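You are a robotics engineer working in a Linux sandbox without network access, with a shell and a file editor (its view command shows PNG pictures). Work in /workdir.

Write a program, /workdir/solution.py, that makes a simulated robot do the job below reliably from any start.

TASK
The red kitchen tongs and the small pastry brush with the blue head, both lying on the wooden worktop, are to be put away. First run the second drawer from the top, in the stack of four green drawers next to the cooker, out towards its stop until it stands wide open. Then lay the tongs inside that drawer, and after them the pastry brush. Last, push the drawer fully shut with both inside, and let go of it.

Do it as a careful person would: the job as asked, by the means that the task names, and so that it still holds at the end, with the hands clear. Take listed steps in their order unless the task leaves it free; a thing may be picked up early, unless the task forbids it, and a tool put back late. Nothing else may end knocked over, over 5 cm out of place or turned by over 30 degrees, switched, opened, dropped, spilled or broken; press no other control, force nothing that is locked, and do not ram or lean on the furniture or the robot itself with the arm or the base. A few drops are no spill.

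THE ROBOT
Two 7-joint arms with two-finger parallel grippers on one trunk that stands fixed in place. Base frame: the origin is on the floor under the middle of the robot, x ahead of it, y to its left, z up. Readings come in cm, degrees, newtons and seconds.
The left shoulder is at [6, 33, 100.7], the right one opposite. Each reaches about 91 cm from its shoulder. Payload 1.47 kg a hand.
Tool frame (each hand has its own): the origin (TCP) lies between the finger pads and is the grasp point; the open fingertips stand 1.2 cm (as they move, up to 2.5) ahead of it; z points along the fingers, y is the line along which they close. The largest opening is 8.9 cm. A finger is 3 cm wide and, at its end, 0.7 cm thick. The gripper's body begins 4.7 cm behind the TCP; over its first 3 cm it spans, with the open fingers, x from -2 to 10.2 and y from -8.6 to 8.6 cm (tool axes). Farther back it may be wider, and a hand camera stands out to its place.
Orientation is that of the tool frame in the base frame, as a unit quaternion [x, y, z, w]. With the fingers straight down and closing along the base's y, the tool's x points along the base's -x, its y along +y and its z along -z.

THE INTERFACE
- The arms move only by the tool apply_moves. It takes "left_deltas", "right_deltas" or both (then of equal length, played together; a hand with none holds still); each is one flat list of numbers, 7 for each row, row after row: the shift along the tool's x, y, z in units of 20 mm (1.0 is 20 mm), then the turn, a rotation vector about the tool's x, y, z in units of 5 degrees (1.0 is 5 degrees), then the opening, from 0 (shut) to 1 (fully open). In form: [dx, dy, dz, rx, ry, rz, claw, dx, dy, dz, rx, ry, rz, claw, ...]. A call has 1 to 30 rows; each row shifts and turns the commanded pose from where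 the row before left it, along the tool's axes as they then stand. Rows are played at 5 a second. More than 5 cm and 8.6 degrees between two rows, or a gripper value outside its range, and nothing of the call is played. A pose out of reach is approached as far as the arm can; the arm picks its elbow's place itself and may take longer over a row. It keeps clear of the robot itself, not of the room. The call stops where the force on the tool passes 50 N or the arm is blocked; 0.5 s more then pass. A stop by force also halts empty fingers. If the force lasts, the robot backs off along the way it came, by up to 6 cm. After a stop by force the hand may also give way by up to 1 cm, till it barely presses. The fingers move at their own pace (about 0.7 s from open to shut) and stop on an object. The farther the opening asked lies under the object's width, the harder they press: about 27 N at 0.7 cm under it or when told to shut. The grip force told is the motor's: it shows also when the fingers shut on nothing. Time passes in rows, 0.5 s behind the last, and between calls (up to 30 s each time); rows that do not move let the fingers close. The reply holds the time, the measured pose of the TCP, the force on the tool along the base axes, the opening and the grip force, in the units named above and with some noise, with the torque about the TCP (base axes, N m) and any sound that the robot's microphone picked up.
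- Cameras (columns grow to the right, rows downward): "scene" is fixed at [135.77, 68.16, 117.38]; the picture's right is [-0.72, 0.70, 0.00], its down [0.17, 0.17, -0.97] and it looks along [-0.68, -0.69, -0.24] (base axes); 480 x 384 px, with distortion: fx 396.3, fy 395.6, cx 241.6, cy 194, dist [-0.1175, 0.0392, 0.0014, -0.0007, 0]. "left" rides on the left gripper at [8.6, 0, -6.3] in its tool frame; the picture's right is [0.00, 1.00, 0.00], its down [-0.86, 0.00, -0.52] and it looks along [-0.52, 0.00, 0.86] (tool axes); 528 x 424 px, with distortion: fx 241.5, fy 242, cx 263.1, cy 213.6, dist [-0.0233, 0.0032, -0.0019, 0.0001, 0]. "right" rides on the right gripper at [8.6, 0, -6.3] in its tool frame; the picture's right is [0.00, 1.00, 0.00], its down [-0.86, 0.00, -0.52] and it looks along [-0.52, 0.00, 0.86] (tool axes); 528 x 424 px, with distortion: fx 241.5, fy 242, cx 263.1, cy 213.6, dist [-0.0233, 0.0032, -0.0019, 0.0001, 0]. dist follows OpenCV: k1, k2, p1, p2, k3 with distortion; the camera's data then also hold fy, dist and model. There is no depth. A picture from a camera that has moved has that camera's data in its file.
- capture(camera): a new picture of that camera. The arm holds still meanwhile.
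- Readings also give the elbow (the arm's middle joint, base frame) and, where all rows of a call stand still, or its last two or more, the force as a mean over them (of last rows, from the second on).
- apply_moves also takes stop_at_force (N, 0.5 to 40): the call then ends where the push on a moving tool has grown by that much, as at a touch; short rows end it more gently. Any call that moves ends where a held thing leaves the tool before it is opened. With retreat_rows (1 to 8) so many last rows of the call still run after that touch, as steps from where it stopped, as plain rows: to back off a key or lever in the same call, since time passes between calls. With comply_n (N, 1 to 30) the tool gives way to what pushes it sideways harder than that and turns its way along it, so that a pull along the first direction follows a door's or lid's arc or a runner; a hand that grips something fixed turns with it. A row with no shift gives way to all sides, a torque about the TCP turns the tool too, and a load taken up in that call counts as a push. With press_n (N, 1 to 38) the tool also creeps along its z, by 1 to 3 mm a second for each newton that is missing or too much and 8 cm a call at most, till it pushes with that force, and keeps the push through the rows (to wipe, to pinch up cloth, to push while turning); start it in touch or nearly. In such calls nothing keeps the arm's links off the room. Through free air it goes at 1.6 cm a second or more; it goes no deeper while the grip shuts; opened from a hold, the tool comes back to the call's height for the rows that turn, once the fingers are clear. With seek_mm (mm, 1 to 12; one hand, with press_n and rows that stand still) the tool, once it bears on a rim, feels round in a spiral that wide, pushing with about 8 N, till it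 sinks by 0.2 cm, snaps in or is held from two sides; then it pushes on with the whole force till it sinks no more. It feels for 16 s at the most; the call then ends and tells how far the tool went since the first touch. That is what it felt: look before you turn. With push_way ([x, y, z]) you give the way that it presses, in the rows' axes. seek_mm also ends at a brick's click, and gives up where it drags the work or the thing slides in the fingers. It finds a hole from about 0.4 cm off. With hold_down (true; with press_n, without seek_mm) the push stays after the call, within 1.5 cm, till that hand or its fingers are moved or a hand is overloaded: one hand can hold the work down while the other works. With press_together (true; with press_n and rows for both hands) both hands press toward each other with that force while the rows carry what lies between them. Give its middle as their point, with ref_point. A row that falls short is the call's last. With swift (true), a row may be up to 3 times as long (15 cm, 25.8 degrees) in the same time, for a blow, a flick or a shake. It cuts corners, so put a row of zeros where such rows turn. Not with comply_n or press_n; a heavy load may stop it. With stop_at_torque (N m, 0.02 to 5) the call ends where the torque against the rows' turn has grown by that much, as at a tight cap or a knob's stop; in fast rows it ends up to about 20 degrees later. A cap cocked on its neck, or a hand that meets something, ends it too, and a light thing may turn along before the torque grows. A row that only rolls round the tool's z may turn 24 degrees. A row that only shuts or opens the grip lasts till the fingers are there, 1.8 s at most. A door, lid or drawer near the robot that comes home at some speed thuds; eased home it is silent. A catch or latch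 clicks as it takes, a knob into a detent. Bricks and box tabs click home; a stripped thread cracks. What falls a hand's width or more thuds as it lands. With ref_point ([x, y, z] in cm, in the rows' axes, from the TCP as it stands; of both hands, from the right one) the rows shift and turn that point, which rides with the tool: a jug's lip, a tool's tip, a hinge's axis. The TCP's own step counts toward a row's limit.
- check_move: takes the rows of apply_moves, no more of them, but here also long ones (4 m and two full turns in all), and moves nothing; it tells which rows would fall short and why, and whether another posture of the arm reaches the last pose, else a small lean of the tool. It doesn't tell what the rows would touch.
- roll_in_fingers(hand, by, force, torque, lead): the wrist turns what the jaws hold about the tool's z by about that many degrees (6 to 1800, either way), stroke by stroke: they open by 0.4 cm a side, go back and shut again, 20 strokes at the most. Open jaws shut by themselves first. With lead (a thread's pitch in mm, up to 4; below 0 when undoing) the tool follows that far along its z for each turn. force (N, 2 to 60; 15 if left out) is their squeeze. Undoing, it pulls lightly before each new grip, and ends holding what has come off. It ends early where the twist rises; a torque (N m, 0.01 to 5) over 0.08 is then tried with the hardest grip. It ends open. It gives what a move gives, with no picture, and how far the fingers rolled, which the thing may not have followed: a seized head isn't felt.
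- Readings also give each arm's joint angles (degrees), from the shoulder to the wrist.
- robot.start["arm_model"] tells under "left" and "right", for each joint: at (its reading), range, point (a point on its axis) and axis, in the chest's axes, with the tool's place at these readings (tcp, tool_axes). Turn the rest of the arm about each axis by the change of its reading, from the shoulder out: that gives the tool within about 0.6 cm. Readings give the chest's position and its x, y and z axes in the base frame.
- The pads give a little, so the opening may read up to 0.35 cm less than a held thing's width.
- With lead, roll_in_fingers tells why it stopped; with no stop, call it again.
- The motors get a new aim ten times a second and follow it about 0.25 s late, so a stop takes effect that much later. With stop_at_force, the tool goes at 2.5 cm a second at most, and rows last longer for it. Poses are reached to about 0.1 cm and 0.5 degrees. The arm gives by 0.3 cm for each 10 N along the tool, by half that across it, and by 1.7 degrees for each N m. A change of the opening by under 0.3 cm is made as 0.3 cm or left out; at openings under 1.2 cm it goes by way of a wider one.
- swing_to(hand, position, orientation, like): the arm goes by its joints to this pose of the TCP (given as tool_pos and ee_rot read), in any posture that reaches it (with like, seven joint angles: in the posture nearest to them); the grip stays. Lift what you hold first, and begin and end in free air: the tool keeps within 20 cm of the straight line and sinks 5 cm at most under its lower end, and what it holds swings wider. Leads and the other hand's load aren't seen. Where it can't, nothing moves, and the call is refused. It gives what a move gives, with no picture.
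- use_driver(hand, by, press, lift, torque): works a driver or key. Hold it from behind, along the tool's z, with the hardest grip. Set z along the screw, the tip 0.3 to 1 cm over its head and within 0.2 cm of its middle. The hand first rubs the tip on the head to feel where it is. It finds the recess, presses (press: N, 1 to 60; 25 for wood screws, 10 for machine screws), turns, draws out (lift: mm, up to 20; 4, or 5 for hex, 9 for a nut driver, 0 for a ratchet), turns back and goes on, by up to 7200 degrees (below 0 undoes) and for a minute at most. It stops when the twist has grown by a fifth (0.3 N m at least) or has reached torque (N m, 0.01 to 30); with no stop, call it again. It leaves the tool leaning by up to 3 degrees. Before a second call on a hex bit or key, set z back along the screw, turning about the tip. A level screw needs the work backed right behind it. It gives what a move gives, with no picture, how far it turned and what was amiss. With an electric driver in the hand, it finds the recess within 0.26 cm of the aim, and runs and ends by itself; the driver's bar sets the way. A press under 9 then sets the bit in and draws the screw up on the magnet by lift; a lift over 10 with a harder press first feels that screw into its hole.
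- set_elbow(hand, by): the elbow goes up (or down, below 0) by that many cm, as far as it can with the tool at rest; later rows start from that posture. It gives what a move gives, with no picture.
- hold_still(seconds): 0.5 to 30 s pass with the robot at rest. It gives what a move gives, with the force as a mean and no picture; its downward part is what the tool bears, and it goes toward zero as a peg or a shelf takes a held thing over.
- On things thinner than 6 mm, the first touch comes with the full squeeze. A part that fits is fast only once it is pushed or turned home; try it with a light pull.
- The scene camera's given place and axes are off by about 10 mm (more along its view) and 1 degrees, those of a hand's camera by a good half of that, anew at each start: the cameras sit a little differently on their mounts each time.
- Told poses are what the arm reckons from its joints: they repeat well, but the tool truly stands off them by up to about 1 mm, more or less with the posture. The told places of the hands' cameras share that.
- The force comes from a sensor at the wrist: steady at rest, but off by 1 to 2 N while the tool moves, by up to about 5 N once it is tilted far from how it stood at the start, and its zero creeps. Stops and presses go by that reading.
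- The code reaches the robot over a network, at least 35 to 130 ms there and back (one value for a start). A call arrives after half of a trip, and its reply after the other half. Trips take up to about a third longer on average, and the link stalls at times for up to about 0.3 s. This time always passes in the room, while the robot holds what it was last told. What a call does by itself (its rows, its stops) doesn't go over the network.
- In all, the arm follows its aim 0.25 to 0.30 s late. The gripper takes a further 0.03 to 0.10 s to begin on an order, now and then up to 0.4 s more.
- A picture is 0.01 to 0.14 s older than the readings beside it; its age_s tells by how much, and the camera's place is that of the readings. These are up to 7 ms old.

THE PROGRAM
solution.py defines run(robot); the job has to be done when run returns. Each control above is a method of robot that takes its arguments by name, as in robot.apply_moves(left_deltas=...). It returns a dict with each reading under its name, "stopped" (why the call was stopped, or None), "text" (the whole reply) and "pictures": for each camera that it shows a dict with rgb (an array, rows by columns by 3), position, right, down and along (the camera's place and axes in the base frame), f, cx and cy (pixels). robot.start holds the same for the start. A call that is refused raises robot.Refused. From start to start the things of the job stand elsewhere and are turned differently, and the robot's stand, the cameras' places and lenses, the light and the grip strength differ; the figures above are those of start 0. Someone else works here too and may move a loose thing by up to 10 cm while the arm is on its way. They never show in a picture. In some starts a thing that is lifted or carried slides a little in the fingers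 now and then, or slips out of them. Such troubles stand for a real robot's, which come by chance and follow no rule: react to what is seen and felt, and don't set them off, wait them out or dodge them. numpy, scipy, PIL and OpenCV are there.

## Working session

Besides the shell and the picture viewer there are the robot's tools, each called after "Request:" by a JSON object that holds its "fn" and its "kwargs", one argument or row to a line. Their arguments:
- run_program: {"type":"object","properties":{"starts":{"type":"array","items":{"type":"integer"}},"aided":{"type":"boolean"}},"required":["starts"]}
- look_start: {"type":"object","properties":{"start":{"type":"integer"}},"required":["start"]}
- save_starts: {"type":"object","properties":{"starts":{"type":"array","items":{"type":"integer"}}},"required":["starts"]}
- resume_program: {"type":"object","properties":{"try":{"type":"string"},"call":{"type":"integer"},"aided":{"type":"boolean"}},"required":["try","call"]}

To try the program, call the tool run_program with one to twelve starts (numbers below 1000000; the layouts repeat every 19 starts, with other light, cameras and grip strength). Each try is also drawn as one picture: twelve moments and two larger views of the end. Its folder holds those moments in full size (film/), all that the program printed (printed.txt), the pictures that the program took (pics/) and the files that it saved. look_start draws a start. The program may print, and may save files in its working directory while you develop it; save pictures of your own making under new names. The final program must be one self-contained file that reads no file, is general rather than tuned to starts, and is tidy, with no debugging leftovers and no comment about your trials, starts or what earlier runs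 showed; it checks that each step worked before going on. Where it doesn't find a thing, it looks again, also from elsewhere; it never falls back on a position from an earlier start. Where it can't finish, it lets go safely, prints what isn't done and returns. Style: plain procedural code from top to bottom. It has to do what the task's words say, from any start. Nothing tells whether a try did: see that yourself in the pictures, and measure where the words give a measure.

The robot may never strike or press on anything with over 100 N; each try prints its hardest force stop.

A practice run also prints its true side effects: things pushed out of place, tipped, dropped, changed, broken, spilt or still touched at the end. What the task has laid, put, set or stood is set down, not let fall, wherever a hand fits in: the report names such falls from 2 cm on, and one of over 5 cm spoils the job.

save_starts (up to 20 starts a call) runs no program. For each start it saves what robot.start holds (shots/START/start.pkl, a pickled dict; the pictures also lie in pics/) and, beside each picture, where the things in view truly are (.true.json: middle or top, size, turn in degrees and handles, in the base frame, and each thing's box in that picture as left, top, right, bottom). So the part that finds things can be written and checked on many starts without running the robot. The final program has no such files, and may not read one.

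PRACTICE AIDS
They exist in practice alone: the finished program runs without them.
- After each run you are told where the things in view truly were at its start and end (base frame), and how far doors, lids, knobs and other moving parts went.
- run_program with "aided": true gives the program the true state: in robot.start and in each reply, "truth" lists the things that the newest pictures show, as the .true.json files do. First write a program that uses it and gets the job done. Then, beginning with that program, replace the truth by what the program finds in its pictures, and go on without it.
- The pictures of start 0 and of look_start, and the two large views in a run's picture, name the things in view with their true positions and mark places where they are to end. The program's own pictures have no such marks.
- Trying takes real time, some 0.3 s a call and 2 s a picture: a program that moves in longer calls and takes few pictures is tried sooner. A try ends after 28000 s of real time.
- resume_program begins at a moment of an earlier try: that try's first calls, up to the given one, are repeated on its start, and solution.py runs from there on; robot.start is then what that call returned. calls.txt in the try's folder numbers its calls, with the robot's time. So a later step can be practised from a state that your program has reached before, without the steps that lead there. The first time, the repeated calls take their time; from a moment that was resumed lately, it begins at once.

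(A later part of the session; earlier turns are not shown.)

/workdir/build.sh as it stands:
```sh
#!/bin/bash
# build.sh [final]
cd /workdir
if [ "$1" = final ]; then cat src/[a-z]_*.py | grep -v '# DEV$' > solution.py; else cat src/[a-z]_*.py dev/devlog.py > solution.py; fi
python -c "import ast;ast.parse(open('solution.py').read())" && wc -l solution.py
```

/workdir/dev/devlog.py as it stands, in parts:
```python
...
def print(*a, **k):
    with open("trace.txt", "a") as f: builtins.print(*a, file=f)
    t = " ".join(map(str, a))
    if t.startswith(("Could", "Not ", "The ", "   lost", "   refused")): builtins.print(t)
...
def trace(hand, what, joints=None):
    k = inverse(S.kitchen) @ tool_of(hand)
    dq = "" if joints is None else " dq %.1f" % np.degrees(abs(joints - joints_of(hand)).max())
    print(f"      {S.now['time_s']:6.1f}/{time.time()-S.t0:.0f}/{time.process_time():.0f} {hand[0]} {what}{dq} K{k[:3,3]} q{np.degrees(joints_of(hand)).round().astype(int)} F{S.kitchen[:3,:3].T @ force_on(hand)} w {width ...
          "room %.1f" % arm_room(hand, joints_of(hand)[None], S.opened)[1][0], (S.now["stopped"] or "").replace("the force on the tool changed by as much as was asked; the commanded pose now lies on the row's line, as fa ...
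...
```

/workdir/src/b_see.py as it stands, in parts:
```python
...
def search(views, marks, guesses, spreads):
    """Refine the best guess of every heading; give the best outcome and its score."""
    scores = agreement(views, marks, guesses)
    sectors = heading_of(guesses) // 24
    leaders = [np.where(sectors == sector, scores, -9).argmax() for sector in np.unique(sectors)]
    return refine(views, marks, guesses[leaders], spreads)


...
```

View /workdir/v.jpg

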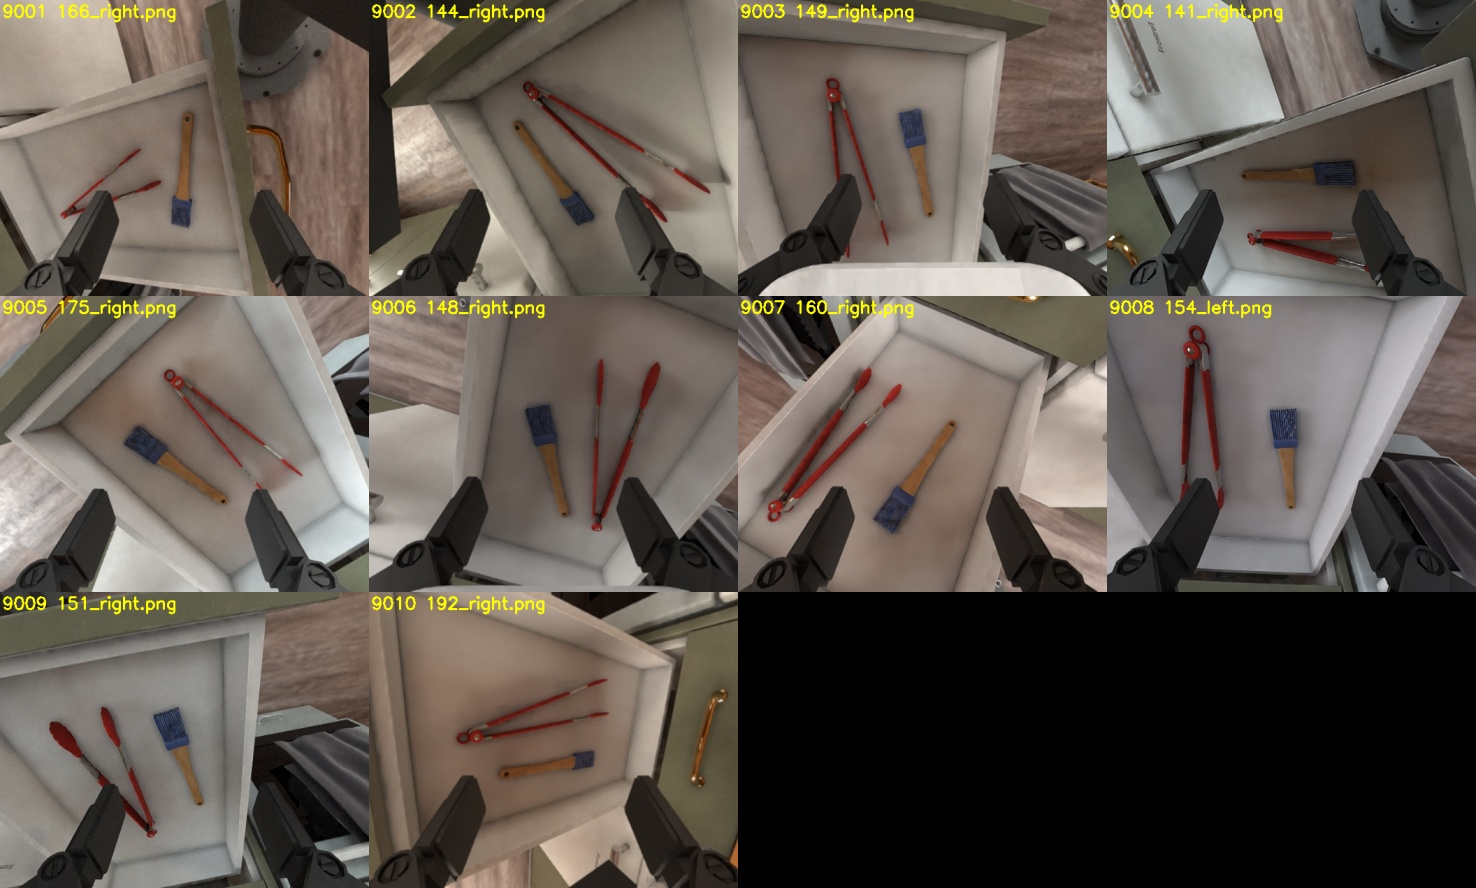

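```bash
cd /workdir && cat dev/health.py | head -30; python dev/health.py runs/024_start* 2>&1 | tail -14; sed -n '/== lay the tongs/,/== lay the pastry/p' runs/024_start9001/trace.txt | grep -v " swing\|off posture\|kitchen\|rival\| play" | sed "s/{'left.*//" | tail -8
```

```text
import sys,re,numpy as np
for d in sys.argv[1:]:
    L=open(d+'/trace.txt').read().splitlines()
    rooms=[float(m.group(1)) for l in L if (m:=re.search(r'room (-?[\d.]+)',l))]
    dq=[float(m.group(1)) for l in L if (m:=re.search(r'dq ([\d.]+)',l))]
    q=np.array([[int(x) for x in m.group(1).split()] for l in L if (m:=re.search(r' q\[(.*?)\]',l))])
    sw=[l for l in L if 'swing' in l and 'stopped' in l]
    odd=[l for l in L if 'stopped' in l and 'GUARD' not in l and 'left the tool' not in l]
    kit=[l for l in L if 'kitchen stack' in l]
    fi=[re.search(r'find (tongs|pastry brush) ([\d.]+)',l).groups() for l in L if l.startswith('   find')]
    ne=[float(re.search(r'near \D+([\d.]+)',l).group(1)) for l in L if l.startswith('   near')]
    dr=[' '.join(re.findall(r'-?[\d.]+\d',l)) for l in L if 'drawer seen' in l]
    print(d[5:], 'room %.1f dq %.0f j4min %d'%(min(rooms),max(dq),q[:,3].min()),'stack',[l.split()[2] for l in kit],kit[-1].split('err')[-1] if 'err' in kit[-1] else '','| find',' '.join(a[0]+b for a,b in fi),'| near',ne,'| dr',dr, 'SW' if sw else '', odd[:1] or '')
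024_start9001 room 6.3 dq 5 j4min 38 stack ['1.35', '1.34', '1.32', '1.38', '1.36']  [0.0 -0.1 0.0] 0.5 | find p1.02 t0.96 t0.90 t0.91 p1.14 p1.14 p1.06 | near [0.92, 0.24, 0.92, 0.66, 1.2, 1.05, 1.18, 1.18] | dr ['45.5 0.40 45.4', '0.3 0.51 -0.1']  
024_start9002 room 3.3 dq 3 j4min 45 stack ['1.30', '1.29', '1.31']  [-0.1 -0.0 0.0] -0.1 | find p0.99 t0.90 t0.84 p1.10 p1.01 p0.96 | near [0.93, 0.93, 1.14, 0.9, 0.82, 0.81] | dr ['38.5 0.67 38.2', '0.0 0.55 -0.0']  
024_start9003 room 7.6 dq 5 j4min 47 stack ['1.13', '0.82', '1.14', '1.27']  [0.1 0.1 0.0] 0.8 | find p1.05 t0.73 t0.91 t0.86 p1.07 p0.98 | near [0.92, 0.08, 0.85, 0.74, 0.96, 0.95] | dr ['45.6 0.67 45.4', '0.0 0.65 -0.1']  
024_start9004 room 1.7 dq 7 j4min 48 stack ['1.43', '1.33', '1.41']  [0.1 0.0 0.0] -0.1 | find p1.12 t0.93 t0.92 t0.92 p1.15 p0.73 | near [0.95, 0.08, 0.93, 0.9, 0.98, 1.01] | dr ['45.3 0.77 45.4', '-0.3 0.74 -0.2']  
024_start9005 room 1.5 dq 4 j4min 28 stack ['1.33', '1.25', '1.40']  [-0.2 0.0 0.0] 0.3 | find p1.12 t0.86 t0.90 t0.84 p1.11 p1.10 p0.91 | near [0.91, 0.88, 0.94, 0.85, 1.0, 0.99, 0.96, 0.96] | dr ['45.9 0.73 45.5', '0.0 0.73 0.2']  
024_start9006 room 1.8 dq 6 j4min 54 stack ['1.25', '1.34', '1.34']  [-0.2 -0.1 0.0] -0.0 | find p1.09 t0.90 t0.93 t0.89 p1.08 p0.89 | near [0.74, 0.7, 0.91, 0.87, 1.01, 0.98] | dr ['45.6 0.78 45.5', '-0.1 0.74 -0.0']  
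024_start9007 room 7.7 dq 7 j4min 52 stack ['1.45', '1.27', '1.29']  [-0.0 0.1 0.0] 0.1 | find p1.03 t0.90 t0.88 p0.98 p1.01 p0.98 | near [0.97, 0.95, 1.04, 1.02, 0.87, 0.89] | dr ['45.4 0.68 45.5', '0.2 0.74 -0.0']  
024_start9008 room 1.6 dq 5 j4min 39 stack ['1.44', '1.43', '1.45', '1.43', '1.38']  [-0.1 0.1 0.0] 0.0 | find p1.07 t0.70 t0.94 t0.93 p1.08 p1.03 | near [0.96, 0.04, 0.76, 0.64, 1.14, 1.18] | dr ['45.3 0.72 45.5', '-0.1 0.66 -0.1']  
024_start9009 room 7.9 dq 6 j4min 48 stack ['1.45', '1.40', '1.38', '1.43']  [-0.0 -0.1 0.0] -0.1 | find p1.11 t0.88 t0.95 t0.86 p1.11 p1.09 | near [0.92, 0.19, 0.93, 0.85, 0.99, 1.0] | dr ['44.8 0.61 45.5', '-0.4 0.65 -0.4']  
024_start9010 room 5.0 dq 14 j4min 52 stack ['1.29', '1.39', '1.32']  [0.2 -0.2 0.0] -0.3 | find p0.98 t0.94 t0.87 p0.95 p0.86 p0.85 p0.80 | near [0.93, 0.77, 0.79, 0.82, 0.77, 0.72, 0.72, 0.67] | dr ['45.2 0.68 45.4', '-0.5 0.69 -0.3']  
   near tongs 0.66 [86.5 -18.0 87.0] 148.1 K[-19.9 -15.7 87.0] 12.6 err [-0.3 -0.0 0.0] 0.1 
   touch early by -0.00
The tongs slipped out of the fingers; looking where it lies.
   first tongs 0.99 [53.7 -6.5 59.2] 153.4 K[11.6 -0.8 59.2] 18.0 err [-0.2 -0.1 0.0] -0.6 
   flat tongs 0.91 [53.9 -6.8 59.2] 154.0 K[11.3 -0.8 59.2] 18.5 err [-0.4 0.1 0.0] -0.0 
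   tilted tongs 0.95 [53.8 -6.8 58.9] 153.8 K[11.3 -0.7 58.9] 18.3 err [-0.4 0.1 0.0] -0.2 
   find tongs 0.91 [53.9 -6.8 59.2] 154.0 K[11.3 -0.8 59.2] 18.5 err [-0.4 0.1 0.0] -0.0 
== lay the pastry brush in it 177.2
```

```bash
cd /workdir && python - <<'E'
import re,glob
for d in sorted(glob.glob('runs/024_start*')):
    L=open(d+'/trace.txt').read().splitlines()
    for i,l in enumerate(L):
        m=re.search(r'room (-?[\d.]+)',l); q=re.search(r' q\[(.*?)\]',l)
        if m and (float(m.group(1))<3.2 or int(q.group(1).split()[3])<34):
            nxt=next((x for x in L[i:] if not x.startswith('      ')),'')
            print(d[-4:],re.sub(r' F\[.*?\]| w .* g \S+','',l).strip()[:120],'>>',nxt.strip()[:24])
E
```

```text
9004 64.8/124/6 r play K[49.6  0.7 66.8] q[  73   77    4   49  -45   79 -133] room 2.2 >> drawer seen at 45.3 scor
9004 261.3/491/16 r swing dq 1.5 K[49.4  1.  66.4] q[  67   70   13   66  -62   73 -122] room 1.7 >> drawer seen at -0.3 scor
9004 262.7/493/16 r play K[49.3  1.  66.4] q[  67   70   13   66  -62   72 -122] room 1.8 >> drawer seen at -0.3 scor
9005 71.7/135/6 r play K[49.7  0.9 66.6] q[  61   73   25   63  -70   79 -122] room 2.1 >> drawer seen at 45.9 scor
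9005 243.0/453/14 r play K[ -9.3  11.  104. ] q[  4  51   9  28  -8 103 -25] room 16.0 >> first pastry brush 1.12 
9005 323.6/617/18 r swing dq 1.0 K[50.1  1.3 66.5] q[  67   71   15   62  -60   76 -124] room 1.6 >> drawer seen at 0.0 score
9005 325.1/619/18 r play K[50.1  1.2 66.5] q[  67   72   15   62  -60   76 -124] room 1.5 >> drawer seen at 0.0 score
9006 62.6/123/6 r play K[49.7  0.8 66.6] q[  63   74   24   61  -69   80 -122] room 2.2 >> drawer seen at 45.6 scor
9006 304.9/580/20 r swing dq 1.7 K[49.6  1.2 66.5] q[  67   70   14   65  -61   73 -122] room 1.8 >> drawer seen at -0.1 scor
9006 306.4/582/20 r play K[49.7  1.3 66.5] q[  67   70   14   66  -61   73 -122] room 1.8 >> drawer seen at -0.1 scor
9008 120.9/223/11 l play K[-31.1  -9.9 105. ] q[ -6  49 -13  39  26  76 -75] room 1.6 >> first tongs 0.97 [78.1 3
```

```bash
cd /workdir && rm -rf src_v2 && cp -r src src_v2 && ./build.sh final && awk 'length>100' solution.py; python -m pyflakes solution.py 2>&1 | head; grep -n "DEV\|report_\|trace(\|dev_" solution.py; python - <<'E'
import ast,re
src=open('/workdir/solution.py').read(); t=ast.parse(src)
names=[n.name for n in t.body if isinstance(n,(ast.FunctionDef,ast.ClassDef))]+[x.id for n in t.body if isinstance(n,ast.Assign) for x in n.targets if isinstance(x,ast.Name)]
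print('unused',[n for n in names if len(re.findall(r'\b'+n+r'\b',src))<2])
E
sed -n '/^def locate/,/^def back_off/p' solution.py; sed -n '/^def plan_job/,/^# ----/p' solution.py
```

```text
1357 solution.py
python3.13: No module named pyflakes
unused []
def locate(views, thing):
    """The thing's pose and its score; it counts as tilted only where that fits clearly better."""
    pose, score = spot_thing(views, thing)
    if len(views) > 1 and not (score > 0.5 and on_top(pose)):
        tilted, tilted_score = spot_tilted(views, thing)
        if tilted_score > score + 0.1:
            return tilted, tilted_score
    return pose, score


def look_down_on(spot, nearest, hands=HANDS):
    """A view from above; in the drawer a little from its front, so as to see under the worktop."""
    return look_at(spot, UP if spot[2] > WORKTOP_Z - 1 else [0.4, 0, 1], nearest, hands)


def find_thing(thing):
    """Look where the thing was last seen, and then all over the worktop and the drawer.

    It is found once two views agree on it.  The other thing is noted too, if they show it.
    """
    sweep = place(S.kitchen, [[-22, 12, 87], [20, 0, 60], [-25, -15, 87], [-22, 40, 87]] * 2)
    looks = [] if thing.pose is None else [(thing.pose[:3, 3], 28)]
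    for spot, nearest in looks + [(spot, 42) for spot in sweep]:
        views = [look_down_on(spot, nearest)]
        pose, score = locate(views, thing)
        for needed in (0.6, 0.52, 0.45):
            if score < 0.3:
                break
            views = [views[-1], look_down_on(pose[:3, 3], 28, [S.busy])]
            pose, score = locate(views, thing)
            if score > needed:
                thing.pose = pose
                pose, score = spot_thing(views, other_thing(thing))
                if score > 0.75:
                    other_thing(thing).pose = pose
                return
    raise Failure(f"the {thing.name} could not be found")


def lies_as_planned(job, thing):
    """Look again from where the hand is; correct the thing's pose and tell if the plan holds."""
    views = [take_view(job.hand)]
    pose, score = refine(views, thing.marks, thing.pose[None], sliding(0.5, 2))
    rival, rival_score = spot_thing(views, thing)
    if rival_score > 1.2 * score or score < 0.3:
        thing.pose = rival if rival_score > 0.3 else thing.pose
        return False
    thing.pose = pose
    cm, degrees = apart(job.source @ job.before, pose @ job.before)
    return cm < 2.0 and degrees < 7


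def pick_up(job, thing):
    """Go down on the thing, feel its support and grip it; False if that did not work."""
    hand = job.hand
    travel(hand, job.track[0])
    set_opening(hand, job.opening)
    if not lies_as_planned(job, thing):
        return False
    if move(hand, [shift(z=4) @ thing.pose @ job.before], 8) and lies_as_planned(job, thing):
        grasp = thing.pose @ job.before
        if move(hand, [shift(z=3.5) @ grasp, shift(z=1) @ grasp], 5, 0.5):
            move(hand, [shift(z=-job.spare - 0.9) @ grasp], 4, 0.15)
        early = S.aim[hand][2, 3] + job.spare - grasp[2, 3]
        if early < 1.6:
            move(hand, [shift(z=job.spare) @ S.aim[hand]], 20)
            set_opening(hand, 0.0)
            ridden_up = (tool_of(hand) - S.aim[hand])[2, 3] > 0.4
            if holds(hand, job.widths) and not ridden_up:
                return True
            set_opening(hand, job.opening)
    back_off(hand)
    return False


def back_off(hand):
def plan_job(thing):
    """Carry the thing into the drawer if that goes well, else first to a handier place.

    Only where the drawer's floor has no room left does it go on top of the other thing.
    """
    direct = plan_carry(thing, *drawer_places(thing), weak=False)
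    if direct and direct.cost < 7:
        return direct
    handier = worktop_places(thing) if on_top(thing.pose) else drawer_places(thing)
    nearer = plan_carry(thing, *handier, weak=True)
    return nearer or direct or plan_carry(thing, *drawer_places(thing, raised=3.8), weak=False)


# ---------------------------------------------------------------- moving
```

Request:
{"fn": "run_program", "kwargs": {
  "starts": [12008,12009,12010,12011,12012,12013,12014,12015,12016]
}}

```text
start 12008: the program ran to its end; ended at 358 s after 146 calls; force stops 0; side effects: none; picture: runs/025_start12008/film.png
truly, at the start (base frame, cm): second left kitchen unit drawer middle [88.9, -28.8, 61.0], slid to 0.0 (shut 0.0, open 45.5); tongs middle [91.4, -11.6, 88.5], turned 151.0 degrees; pastry brush middle [73.1, -33.1, 87.6], turned 114.0 degrees; dishwasher program dial middle [48.9, -36.6, 75.1], turned to 0.0 degrees (shut 0.0, open 240.0); dishwasher power button middle [56.6, -30.2, 74.5], slid to -0.0 (shut 0.0, open 0.2)
truly, at the end (base frame, cm): second left kitchen unit drawer middle [88.9, -28.8, 61.0], slid to -0.0 (shut 0.0, open 45.5); lemon middle [49.9, -75.9, 94.7], turned 169.0 degrees; clementine middle [47.1, -75.2, 89.8], turned 135.0 degrees; dishwasher program dial middle [48.9, -36.6, 75.1], turned to 0.0 degrees (shut 0.0, open 240.0); fruit bowl middle [49.5, -79.2, 90.9], turned 135.0 degrees
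truly, parts that move: second left kitchen unit drawer slides from 0 (shut) to 455 (open) mm: 0 at the start, 0 to 455 on the way, -0 at the end; dishwasher program dial turns from 0 (shut) to 240 (open) degrees: 0 at the start, 0 to 0 on the way, 0 at the end; dishwasher power button slides from 0 (shut) to 2 (open) mm: -0 at the start, -0 to -0 on the way, -0 at the end; dishwasher start button slides from 0 (shut) to 2 (open) mm: -0 at the start, -0 to -0 on the way, -0 at the end; cooker front right knob turns from 180 (shut) to 0 (open) degrees: 180 at the start, 180 to 180 on the way, 180 at the end; cooker back right knob turns from 180 (shut) to 0 (open) degrees: 180 at the start, 180 to 180 on the way, 180 at the end; top left kitchen unit drawer slides from 0 (shut) to 455 (open) mm: 0 at the start, 0 to 0 on the way, 0 at the end; third left kitchen unit drawer slides from 0 (shut) to 455 (open) mm: 0 at the start, 0 to 0 on the way, 0 at the end
The tongs and the pastry brush are in the drawer, and the drawer is shut.

start 12009: the program ran to its end; ended at 482 s after 222 calls; force stops 0; side effects: none; picture: runs/025_start12009/film.png
truly, at the start (base frame, cm): second left kitchen unit drawer middle [85.4, -25.3, 61.0], slid to 0.0 (shut 0.0, open 45.5); tongs middle [81.6, -11.3, 88.5], turned -75.0 degrees; pastry brush middle [62.8, -33.8, 87.6], turned 35.0 degrees; lemon middle [46.3, -72.4, 94.7], turned 169.0 degrees; clementine middle [43.6, -71.7, 89.8], turned 135.0 degrees; fruit bowl middle [46.0, -75.7, 90.9], turned 135.0 degrees; pepper middle [46.2, -79.5, 91.2], turned 164.0 degrees; banana middle [53.0, -76.9, 94.2], turned 175.0 degrees; coffee press lid middle [60.5, -84.5, 104.6], turned 135.0 degrees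; coffee press plunger middle [60.5, -84.5, 93.6], slid to 12.5 (shut 0.0, open 12.5); coffee press middle [62.3, -86.3, 95.8], turned 135.0 degrees
truly, at the end (base frame, cm): second left kitchen unit drawer middle [85.4, -25.3, 61.0], slid to 0.0 (shut 0.0, open 45.5); lemon middle [46.3, -72.4, 94.7], turned 169.0 degrees; clementine middle [43.6, -71.7, 89.8], turned 135.0 degrees; clementine middle [49.2, -72.7, 89.7], turned 136.0 degrees; fruit bowl middle [46.0, -75.7, 90.9], turned 135.0 degrees; pepper middle [46.2, -79.5, 91.2], turned 164.0 degrees; banana middle [53.0, -76.9, 94.2], turned 175.0 degrees; dishwasher program dial middle [45.4, -33.1, 75.1], turned to 0.0 degrees (shut 0.0, open 240.0)
truly, parts that move: second left kitchen unit drawer slides from 0 (shut) to 455 (open) mm: 0 at the start, 0 to 455 on the way, 0 at the end; coffee press plunger slides from 0 (shut) to 125 (open) mm: 125 at the start, 125 to 125 on the way, 125 at the end; dishwasher program dial turns from 0 (shut) to 240 (open) degrees: 0 at the start, 0 to 0 on the way, 0 at the end; cooker front right knob turns from 180 (shut) to 0 (open) degrees: 180 at the start, 180 to 180 on the way, 180 at the end; cooker back right knob turns from 180 (shut) to 0 (open) degrees: 180 at the start, 180 to 180 on the way, 180 at the end; dishwasher power button slides from 0 (shut) to 2 (open) mm: -0 at the start, -0 to -0 on the way, -0 at the end; top left kitchen unit drawer slides from 0 (shut) to 455 (open) mm: 0 at the start, 0 to 0 on the way, 0 at the end; oven temperature knob turns from 0 (shut) to 260 (open) degrees: -0 at the start, -0 to -0 on the way, -0 at the end
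The tongs slipped out of the fingers; looking where it lies.
The tongs slipped out of the fingers; looking where it lies.
The pastry brush slipped out of the fingers; looking where it lies.
The tongs and the pastry brush are in the drawer, and the drawer is shut.

start 12010: the program ran to its end; ended at 376 s after 168 calls; force stops 0; side effects: none; picture: runs/025_start12010/film.png
truly, at the start (base frame, cm): second left kitchen unit drawer middle [81.8, 28.8, 61.0], slid to 0.0 (shut 0.0, open 45.5); tongs middle [81.0, 39.6, 88.5], turned 119.0 degrees; pastry brush middle [86.4, 3.1, 87.6], turned -165.0 degrees; hood visor middle [53.5, 67.0, 137.3], slid to 11.5 (shut 0.0, open 11.5); oven function knob middle [24.9, 51.4, 78.7], turned to -0.0 degrees (shut 0.0, open 90.0); cooker back left knob middle [18.6, 57.8, 78.7], turned to 180.0 degrees (shut 180.0, open 0.0); hood fan switch middle [52.2, 48.7, 137.1], slid to 0.0 (shut 0.0, open 3.6); oven temperature knob middle [31.3, 45.0, 78.7], turned to -0.0 degrees (shut 0.0, open 260.0); cooker front left knob middle [12.9, 63.4, 78.7], turned to 180.0 degrees (shut 180.0, open 0.0); cooker back right knob middle [37.7, 38.7, 78.7], turned to 180.0 degrees (shut 180.0, open 0.0)
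truly, at the end (base frame, cm): second left kitchen unit drawer middle [81.8, 28.8, 61.0], slid to 0.0 (shut 0.0, open 45.5); tongs middle [86.7, 28.1, 60.7], turned 45.0 degrees; pastry brush middle [83.6, 35.8, 59.8], turned -139.0 degrees; oven temperature knob middle [31.3, 45.0, 78.7], turned to -0.0 degrees (shut 0.0, open 260.0); oven function knob middle [24.9, 51.4, 78.7], turned to -0.0 degrees (shut 0.0, open 90.0); cooker back right knob middle [37.7, 38.7, 78.7], turned to 180.0 degrees (shut 180.0, open 0.0); cooker back left knob middle [18.6, 57.8, 78.7], turned to 180.0 degrees (shut 180.0, open 0.0); cooker front right knob middle [43.3, 33.0, 78.7], turned to 180.0 degrees (shut 180.0, open 0.0); hood fan switch middle [52.2, 48.7, 137.1], slid to 0.0 (shut 0.0, open 3.6); cooker front left knob middle [12.9, 63.4, 78.7], turned to 180.0 degrees (shut 180.0, open 0.0); hood visor middle [53.5, 67.0, 137.3], slid to 11.5 (shut 0.0, open 11.5)
truly, parts that move: second left kitchen unit drawer slides from 0 (shut) to 455 (open) mm: 0 at the start, 0 to 455 on the way, 0 at the end; hood visor slides from 0 (shut) to 115 (open) mm: 115 at the start, 115 to 115 on the way, 115 at the end; oven function knob turns from 0 (shut) to 90 (open) degrees: -0 at the start, -0 to -0 on the way, -0 at the end; cooker back left knob turns from 180 (shut) to 0 (open) degrees: 180 at the start, 180 to 180 on the way, 180 at the end; hood fan switch slides from 0 (shut) to 36 (open) mm: 0 at the start, 0 to 0 on the way, 0 at the end; oven temperature knob turns from 0 (shut) to 260 (open) degrees: -0 at the start, -0 to -0 on the way, -0 at the end; cooker front left knob turns from 180 (shut) to 0 (open) degrees: 180 at the start, 180 to 180 on the way, 180 at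 the end; cooker back right knob turns from 180 (shut) to 0 (open) degrees: 180 at the start, 180 to 180 on the way, 180 at the end
The tongs and the pastry brush are in the drawer, and the drawer is shut.

start 12011: the program ran to its end; ended at 394 s after 173 calls; force stops 0; side effects: none; picture: runs/025_start12011/film.png
truly, at the start (base frame, cm): second left kitchen unit drawer middle [85.4, -25.3, 61.0], slid to 0.0 (shut 0.0, open 45.5); tongs middle [79.0, -41.7, 88.5], turned 137.0 degrees; pastry brush middle [57.5, -45.0, 87.6], turned 140.0 degrees
truly, at the end (base frame, cm): second left kitchen unit drawer middle [85.4, -25.3, 61.0], slid to 0.0 (shut 0.0, open 45.5); lemon middle [46.3, -72.4, 94.7], turned 169.0 degrees; clementine middle [43.6, -71.7, 89.8], turned 135.0 degrees; clementine middle [49.2, -72.7, 89.7], turned 136.0 degrees; fruit bowl middle [46.0, -75.7, 90.9], turned 135.0 degrees; dishwasher program dial middle [45.4, -33.1, 75.1], turned to 0.0 degrees (shut 0.0, open 240.0); pepper middle [46.2, -79.5, 91.2], turned 164.0 degrees; banana middle [53.0, -76.9, 94.2], turned 175.0 degrees
truly, parts that move: second left kitchen unit drawer slides from 0 (shut) to 455 (open) mm: 0 at the start, 0 to 455 on the way, 0 at the end; dishwasher start button slides from 0 (shut) to 2 (open) mm: -0 at the start, -0 to -0 on the way, -0 at the end; dishwasher program dial turns from 0 (shut) to 240 (open) degrees: 0 at the start, 0 to 0 on the way, 0 at the end; cooker front right knob turns from 180 (shut) to 0 (open) degrees: 180 at the start, 180 to 180 on the way, 180 at the end; cooker back right knob turns from 180 (shut) to 0 (open) degrees: 180 at the start, 180 to 180 on the way, 180 at the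 end; dishwasher power button slides from 0 (shut) to 2 (open) mm: -0 at the start, -0 to -0 on the way, -0 at the end; top left kitchen unit drawer slides from 0 (shut) to 455 (open) mm: 0 at the start, 0 to 0 on the way, 0 at the end; worktop light switch slides from 0 (shut) to 14 (open) mm: 0 at the start, 0 to 0 on the way, 0 at the end
The tongs slipped out of the fingers; looking where it lies.
The tongs slipped out of the fingers; looking where it lies.
The tongs and the pastry brush are in the drawer, and the drawer is shut.

start 12012: the program ran to its end; ended at 388 s after 173 calls; force stops 0; side effects: none; picture: runs/025_start12012/film.png
truly, at the start (base frame, cm): second left kitchen unit drawer middle [42.5, -78.2, 61.0], slid to 0.0 (shut 0.0, open 45.5); tongs middle [56.1, -91.8, 88.5], turned -69.0 degrees; pastry brush middle [14.7, -88.7, 87.6], turned -130.0 degrees; lemon middle [-18.4, -83.9, 94.7], turned 124.0 degrees; banana middle [-16.9, -91.9, 94.2], turned 130.0 degrees; fruit bowl middle [-21.0, -86.0, 90.9], turned 90.0 degrees; dishwasher program dial middle [8.7, -55.5, 75.1], turned to 0.0 degrees (shut 0.0, open 240.0); coffee press lid middle [-17.0, -102.5, 104.6], turned 90.0 degrees; coffee press plunger middle [-17.0, -102.5, 93.6], slid to 12.5 (shut 0.0, open 12.5); coffee press middle [-17.0, -105.1, 95.8], turned 90.0 degrees
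truly, at the end (base frame, cm): second left kitchen unit drawer middle [42.5, -78.2, 61.0], slid to 0.0 (shut 0.0, open 45.5); dishwasher program dial middle [8.7, -55.5, 75.1], turned to 0.0 degrees (shut 0.0, open 240.0)
truly, parts that move: second left kitchen unit drawer slides from 0 (shut) to 455 (open) mm: 0 at the start, 0 to 455 on the way, 0 at the end; dishwasher program dial turns from 0 (shut) to 240 (open) degrees: 0 at the start, 0 to 0 on the way, 0 at the end; coffee press plunger slides from 0 (shut) to 125 (open) mm: 125 at the start, 125 to 125 on the way, 125 at the end; cooker front right knob turns from 180 (shut) to 0 (open) degrees: 180 at the start, 180 to 180 on the way, 180 at the end; top left kitchen unit drawer slides from 0 (shut) to 455 (open) mm: 0 at the start, 0 to 0 on the way, 0 at the end; cooker back right knob turns from 180 (shut) to 0 (open) degrees: 180 at the start, 180 to 180 on the way, 180 at the end; dishwasher power button slides from 0 (shut) to 2 (open) mm: -0 at the start, -0 to -0 on the way, -0 at the end; oven temperature knob turns from 0 (shut) to 260 (open) degrees: -0 at the start, -0 to -0 on the way, -0 at the end
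The pastry brush slipped out of the fingers; looking where it lies.
The pastry brush slipped out of the fingers; looking where it lies.
The tongs and the pastry brush are in the drawer, and the drawer is shut.

start 12013: the program ran to its end; ended at 332 s after 138 calls; force stops 0; side effects: none; picture: runs/025_start12013/film.png
truly, at the start (base frame, cm): second left kitchen unit drawer middle [85.4, -25.3, 61.0], slid to 0.0 (shut 0.0, open 45.5); tongs middle [81.7, -6.7, 88.5], turned 15.0 degrees; pastry brush middle [39.5, -50.7, 87.6], turned 172.0 degrees; dishwasher program dial middle [45.4, -33.1, 75.1], turned to 0.0 degrees (shut 0.0, open 240.0); dishwasher power button middle [53.1, -26.6, 74.5], slid to -0.0 (shut 0.0, open 0.2); dishwasher start button middle [28.3, -51.4, 74.5], slid to -0.0 (shut 0.0, open 0.2)
truly, at the end (base frame, cm): second left kitchen unit drawer middle [85.4, -25.3, 61.0], slid to -0.0 (shut 0.0, open 45.5); lemon middle [46.3, -72.4, 94.7], turned 169.0 degrees; clementine middle [43.6, -71.7, 89.8], turned 135.0 degrees; dishwasher start button middle [28.3, -51.4, 74.5], slid to -0.0 (shut 0.0, open 0.2); clementine middle [49.2, -72.7, 89.7], turned 136.0 degrees; fruit bowl middle [46.0, -75.7, 90.9], turned 135.0 degrees; dishwasher program dial middle [45.4, -33.1, 75.1], turned to 0.0 degrees (shut 0.0, open 240.0); banana middle [53.0, -76.9, 94.2], turned 175.0 degrees
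truly, parts that move: second left kitchen unit drawer slides from 0 (shut) to 455 (open) mm: 0 at the start, 0 to 455 on the way, -0 at the end; dishwasher program dial turns from 0 (shut) to 240 (open) degrees: 0 at the start, 0 to 0 on the way, 0 at the end; dishwasher power button slides from 0 (shut) to 2 (open) mm: -0 at the start, -0 to -0 on the way, -0 at the end; dishwasher start button slides from 0 (shut) to 2 (open) mm: -0 at the start, -0 to -0 on the way, -0 at the end; cooker front right knob turns from 180 (shut) to 0 (open) degrees: 180 at the start, 180 to 180 on the way, 180 at the end; top left kitchen unit drawer slides from 0 (shut) to 455 (open) mm: 0 at the start, 0 to 0 on the way, 0 at the end; cooker back right knob turns from 180 (shut) to 0 (open) degrees: 180 at the start, 180 to 180 on the way, 180 at the end; oven temperature knob turns from 0 (shut) to 260 (open) degrees: -0 at the start, -0 to -0 on the way, -0 at the end
The tongs and the pastry brush are in the drawer, and the drawer is shut.

start 12014: the program ran to its end; ended at 366 s after 165 calls; force stops 0; side effects: none; picture: runs/025_start12014/film.png
truly, at the start (base frame, cm): second left kitchen unit drawer middle [81.8, -28.8, 61.0], slid to 0.0 (shut 0.0, open 45.5); tongs middle [90.2, -23.8, 88.5], turned 170.0 degrees; pastry brush middle [48.9, -35.8, 87.6], turned 17.0 degrees; dishwasher program dial middle [41.8, -36.6, 75.1], turned to 0.0 degrees (shut 0.0, open 240.0); dishwasher power button middle [49.6, -30.2, 74.5], slid to -0.0 (shut 0.0, open 0.2)
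truly, at the end (base frame, cm): second left kitchen unit drawer middle [81.8, -28.8, 61.0], slid to 0.0 (shut 0.0, open 45.5); lemon middle [42.8, -75.9, 94.7], turned 169.0 degrees; dishwasher start button middle [24.8, -54.9, 74.5], slid to -0.0 (shut 0.0, open 0.2); dishwasher program dial middle [41.8, -36.6, 75.1], turned to 0.0 degrees (shut 0.0, open 240.0); clementine middle [45.7, -76.2, 89.7], turned 136.0 degrees; fruit bowl middle [42.4, -79.2, 90.9], turned 135.0 degrees; banana middle [49.5, -80.5, 94.2], turned 175.0 degrees; pepper middle [42.7, -83.0, 91.2], turned 164.0 degrees
truly, parts that move: second left kitchen unit drawer slides from 0 (shut) to 455 (open) mm: 0 at the start, 0 to 455 on the way, 0 at the end; dishwasher program dial turns from 0 (shut) to 240 (open) degrees: 0 at the start, 0 to 0 on the way, 0 at the end; dishwasher power button slides from 0 (shut) to 2 (open) mm: -0 at the start, -0 to -0 on the way, -0 at the end; dishwasher start button slides from 0 (shut) to 2 (open) mm: -0 at the start, -0 to -0 on the way, -0 at the end; cooker front right knob turns from 180 (shut) to 0 (open) degrees: 180 at the start, 180 to 180 on the way, 180 at the end; cooker back right knob turns from 180 (shut) to 0 (open) degrees: 180 at the start, 180 to 180 on the way, 180 at the end; top left kitchen unit drawer slides from 0 (shut) to 455 (open) mm: 0 at the start, 0 to 0 on the way, 0 at the end; oven temperature knob turns from 0 (shut) to 260 (open) degrees: -0 at the start, -0 to -0 on the way, -0 at the end
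The pastry brush slipped out of the fingers; looking where it lies.
The tongs and the pastry brush are in the drawer, and the drawer is shut.

start 12015: the program ran to its end; ended at 311 s after 136 calls; force stops 0; side effects: none; picture: runs/025_start12015/film.png
truly, at the start (base frame, cm): second left kitchen unit drawer middle [88.9, 21.7, 61.0], slid to 0.0 (shut 0.0, open 45.5); tongs middle [66.2, 26.4, 88.5], turned -135.0 degrees; pastry brush middle [76.4, 21.9, 87.6], turned 56.0 degrees; hood visor middle [60.6, 59.9, 137.3], slid to 11.5 (shut 0.0, open 11.5); cooker back left knob middle [25.6, 50.7, 78.7], turned to 180.0 degrees (shut 180.0, open 0.0); cooker front left knob middle [20.0, 56.3, 78.7], turned to 180.0 degrees (shut 180.0, open 0.0); oven function knob middle [32.0, 44.3, 78.7], turned to -0.0 degrees (shut 0.0, open 90.0); hood fan switch middle [59.3, 41.6, 137.1], slid to 0.0 (shut 0.0, open 3.6); oven temperature knob middle [38.4, 38.0, 78.7], turned to -0.0 degrees (shut 0.0, open 260.0)
truly, at the end (base frame, cm): second left kitchen unit drawer middle [88.9, 21.7, 61.0], slid to 0.0 (shut 0.0, open 45.5); tongs middle [94.0, 18.2, 60.7], turned -148.0 degrees; pastry brush middle [89.2, 30.5, 59.8], turned 24.0 degrees; oven function knob middle [32.0, 44.3, 78.7], turned to -0.0 degrees (shut 0.0, open 90.0); cooker back left knob middle [25.6, 50.7, 78.7], turned to 180.0 degrees (shut 180.0, open 0.0); oven temperature knob middle [38.4, 38.0, 78.7], turned to -0.0 degrees (shut 0.0, open 260.0); cooker front left knob middle [20.0, 56.3, 78.7], turned to 180.0 degrees (shut 180.0, open 0.0); cooker back right knob middle [44.7, 31.6, 78.7], turned to 180.0 degrees (shut 180.0, open 0.0);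 cooker front right knob middle [50.4, 25.9, 78.7], turned to 180.0 degrees (shut 180.0, open 0.0); hood fan switch middle [59.3, 41.6, 137.1], slid to 0.0 (shut 0.0, open 3.6)
truly, parts that move: second left kitchen unit drawer slides from 0 (shut) to 455 (open) mm: 0 at the start, 0 to 455 on the way, 0 at the end; hood visor slides from 0 (shut) to 115 (open) mm: 115 at the start, 115 to 115 on the way, 115 at the end; cooker back left knob turns from 180 (shut) to 0 (open) degrees: 180 at the start, 180 to 180 on the way, 180 at the end; cooker front left knob turns from 180 (shut) to 0 (open) degrees: 180 at the start, 180 to 180 on the way, 180 at the end; oven function knob turns from 0 (shut) to 90 (open) degrees: -0 at the start, -0 to -0 on the way, -0 at the end; hood fan switch slides from 0 (shut) to 36 (open) mm: 0 at the start, 0 to 0 on the way, 0 at the end; oven temperature knob turns from 0 (shut) to 260 (open) degrees: -0 at the start, -0 to -0 on the way, -0 at the end; cooker back right knob turns from 180 (shut) to 0 (open) degrees: 180 at the start, 180 to 180 on the way, 180 at the end
The tongs and the pastry brush are in the drawer, and the drawer is shut.

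start 12016: the program ran to its end; ended at 363 s after 155 calls; force stops 0; side effects: none; picture: runs/025_start12016/film.png
truly, at the start (base frame, cm): second left kitchen unit drawer middle [85.4, -25.3, 61.0], slid to 0.0 (shut 0.0, open 45.5); tongs middle [69.5, -19.5, 88.3], turned -85.0 degrees; pastry brush middle [56.2, -34.0, 87.6], turned -32.0 degrees; dishwasher program dial middle [45.4, -33.1, 75.1], turned to 0.0 degrees (shut 0.0, open 240.0)
truly, at the end (base frame, cm): second left kitchen unit drawer middle [85.4, -25.3, 61.0], slid to -0.0 (shut 0.0, open 45.5); lemon middle [46.3, -72.4, 94.7], turned 169.0 degrees; clementine middle [43.6, -71.7, 89.8], turned 135.0 degrees; clementine middle [49.2, -72.7, 89.7], turned 136.0 degrees; fruit bowl middle [46.0, -75.7, 90.9], turned 135.0 degrees; dishwasher program dial middle [45.4, -33.1, 75.1], turned to 0.0 degrees (shut 0.0, open 240.0); banana middle [53.0, -76.9, 94.2], turned 175.0 degrees
truly, parts that move: second left kitchen unit drawer slides from 0 (shut) to 455 (open) mm: 0 at the start, 0 to 455 on the way, -0 at the end; dishwasher program dial turns from 0 (shut) to 240 (open) degrees: 0 at the start, 0 to 0 on the way, 0 at the end; dishwasher start button slides from 0 (shut) to 2 (open) mm: -0 at the start, -0 to -0 on the way, -0 at the end; top left kitchen unit drawer slides from 0 (shut) to 455 (open) mm: 0 at the start, 0 to 0 on the way, 0 at the end; cooker front right knob turns from 180 (shut) to 0 (open) degrees: 180 at the start, 180 to 180 on the way, 180 at the end; dishwasher power button slides from 0 (shut) to 2 (open) mm: -0 at the start, -0 to -0 on the way, -0 at the end; cooker back right knob turns from 180 (shut) to 0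 (open) degrees: 180 at the start, 180 to 180 on the way, 180 at the end; oven temperature knob turns from 0 (shut) to 260 (open) degrees: -0 at the start, -0 to -0 on the way, -0 at the end
The pastry brush slipped out of the fingers; looking where it lies.
The tongs and the pastry brush are in the drawer, and the drawer is shut.
```

```bash
cd /workdir && ls && wc -l solution.py && md5sum solution.py && ls runs | tail -30
```

```text
build.sh
dev
final_v1.py
m_left.jpg
m_right.jpg
m_scene.jpg
mont.py
pics
runs
shots
solution.py
src
src_v1
src_v2
start0
summ.py
truth.py
v.jpg
v.png
v1.jpg
1357 solution.py
7d194fd94134a80b27e1a4a086ad3eaf  solution.py
022_start11
022_start17
022_start3
022_start4
022_start6
023_start0
023_start1
023_start10
023_start13
023_start6
023_start7
024_start9001
024_start9002
024_start9003
024_start9004
024_start9005
024_start9006
024_start9007
024_start9008
024_start9009
024_start9010
025_start12008
025_start12009
025_start12010
025_start12011
025_start12012
025_start12013
025_start12014
025_start12015
025_start12016
```

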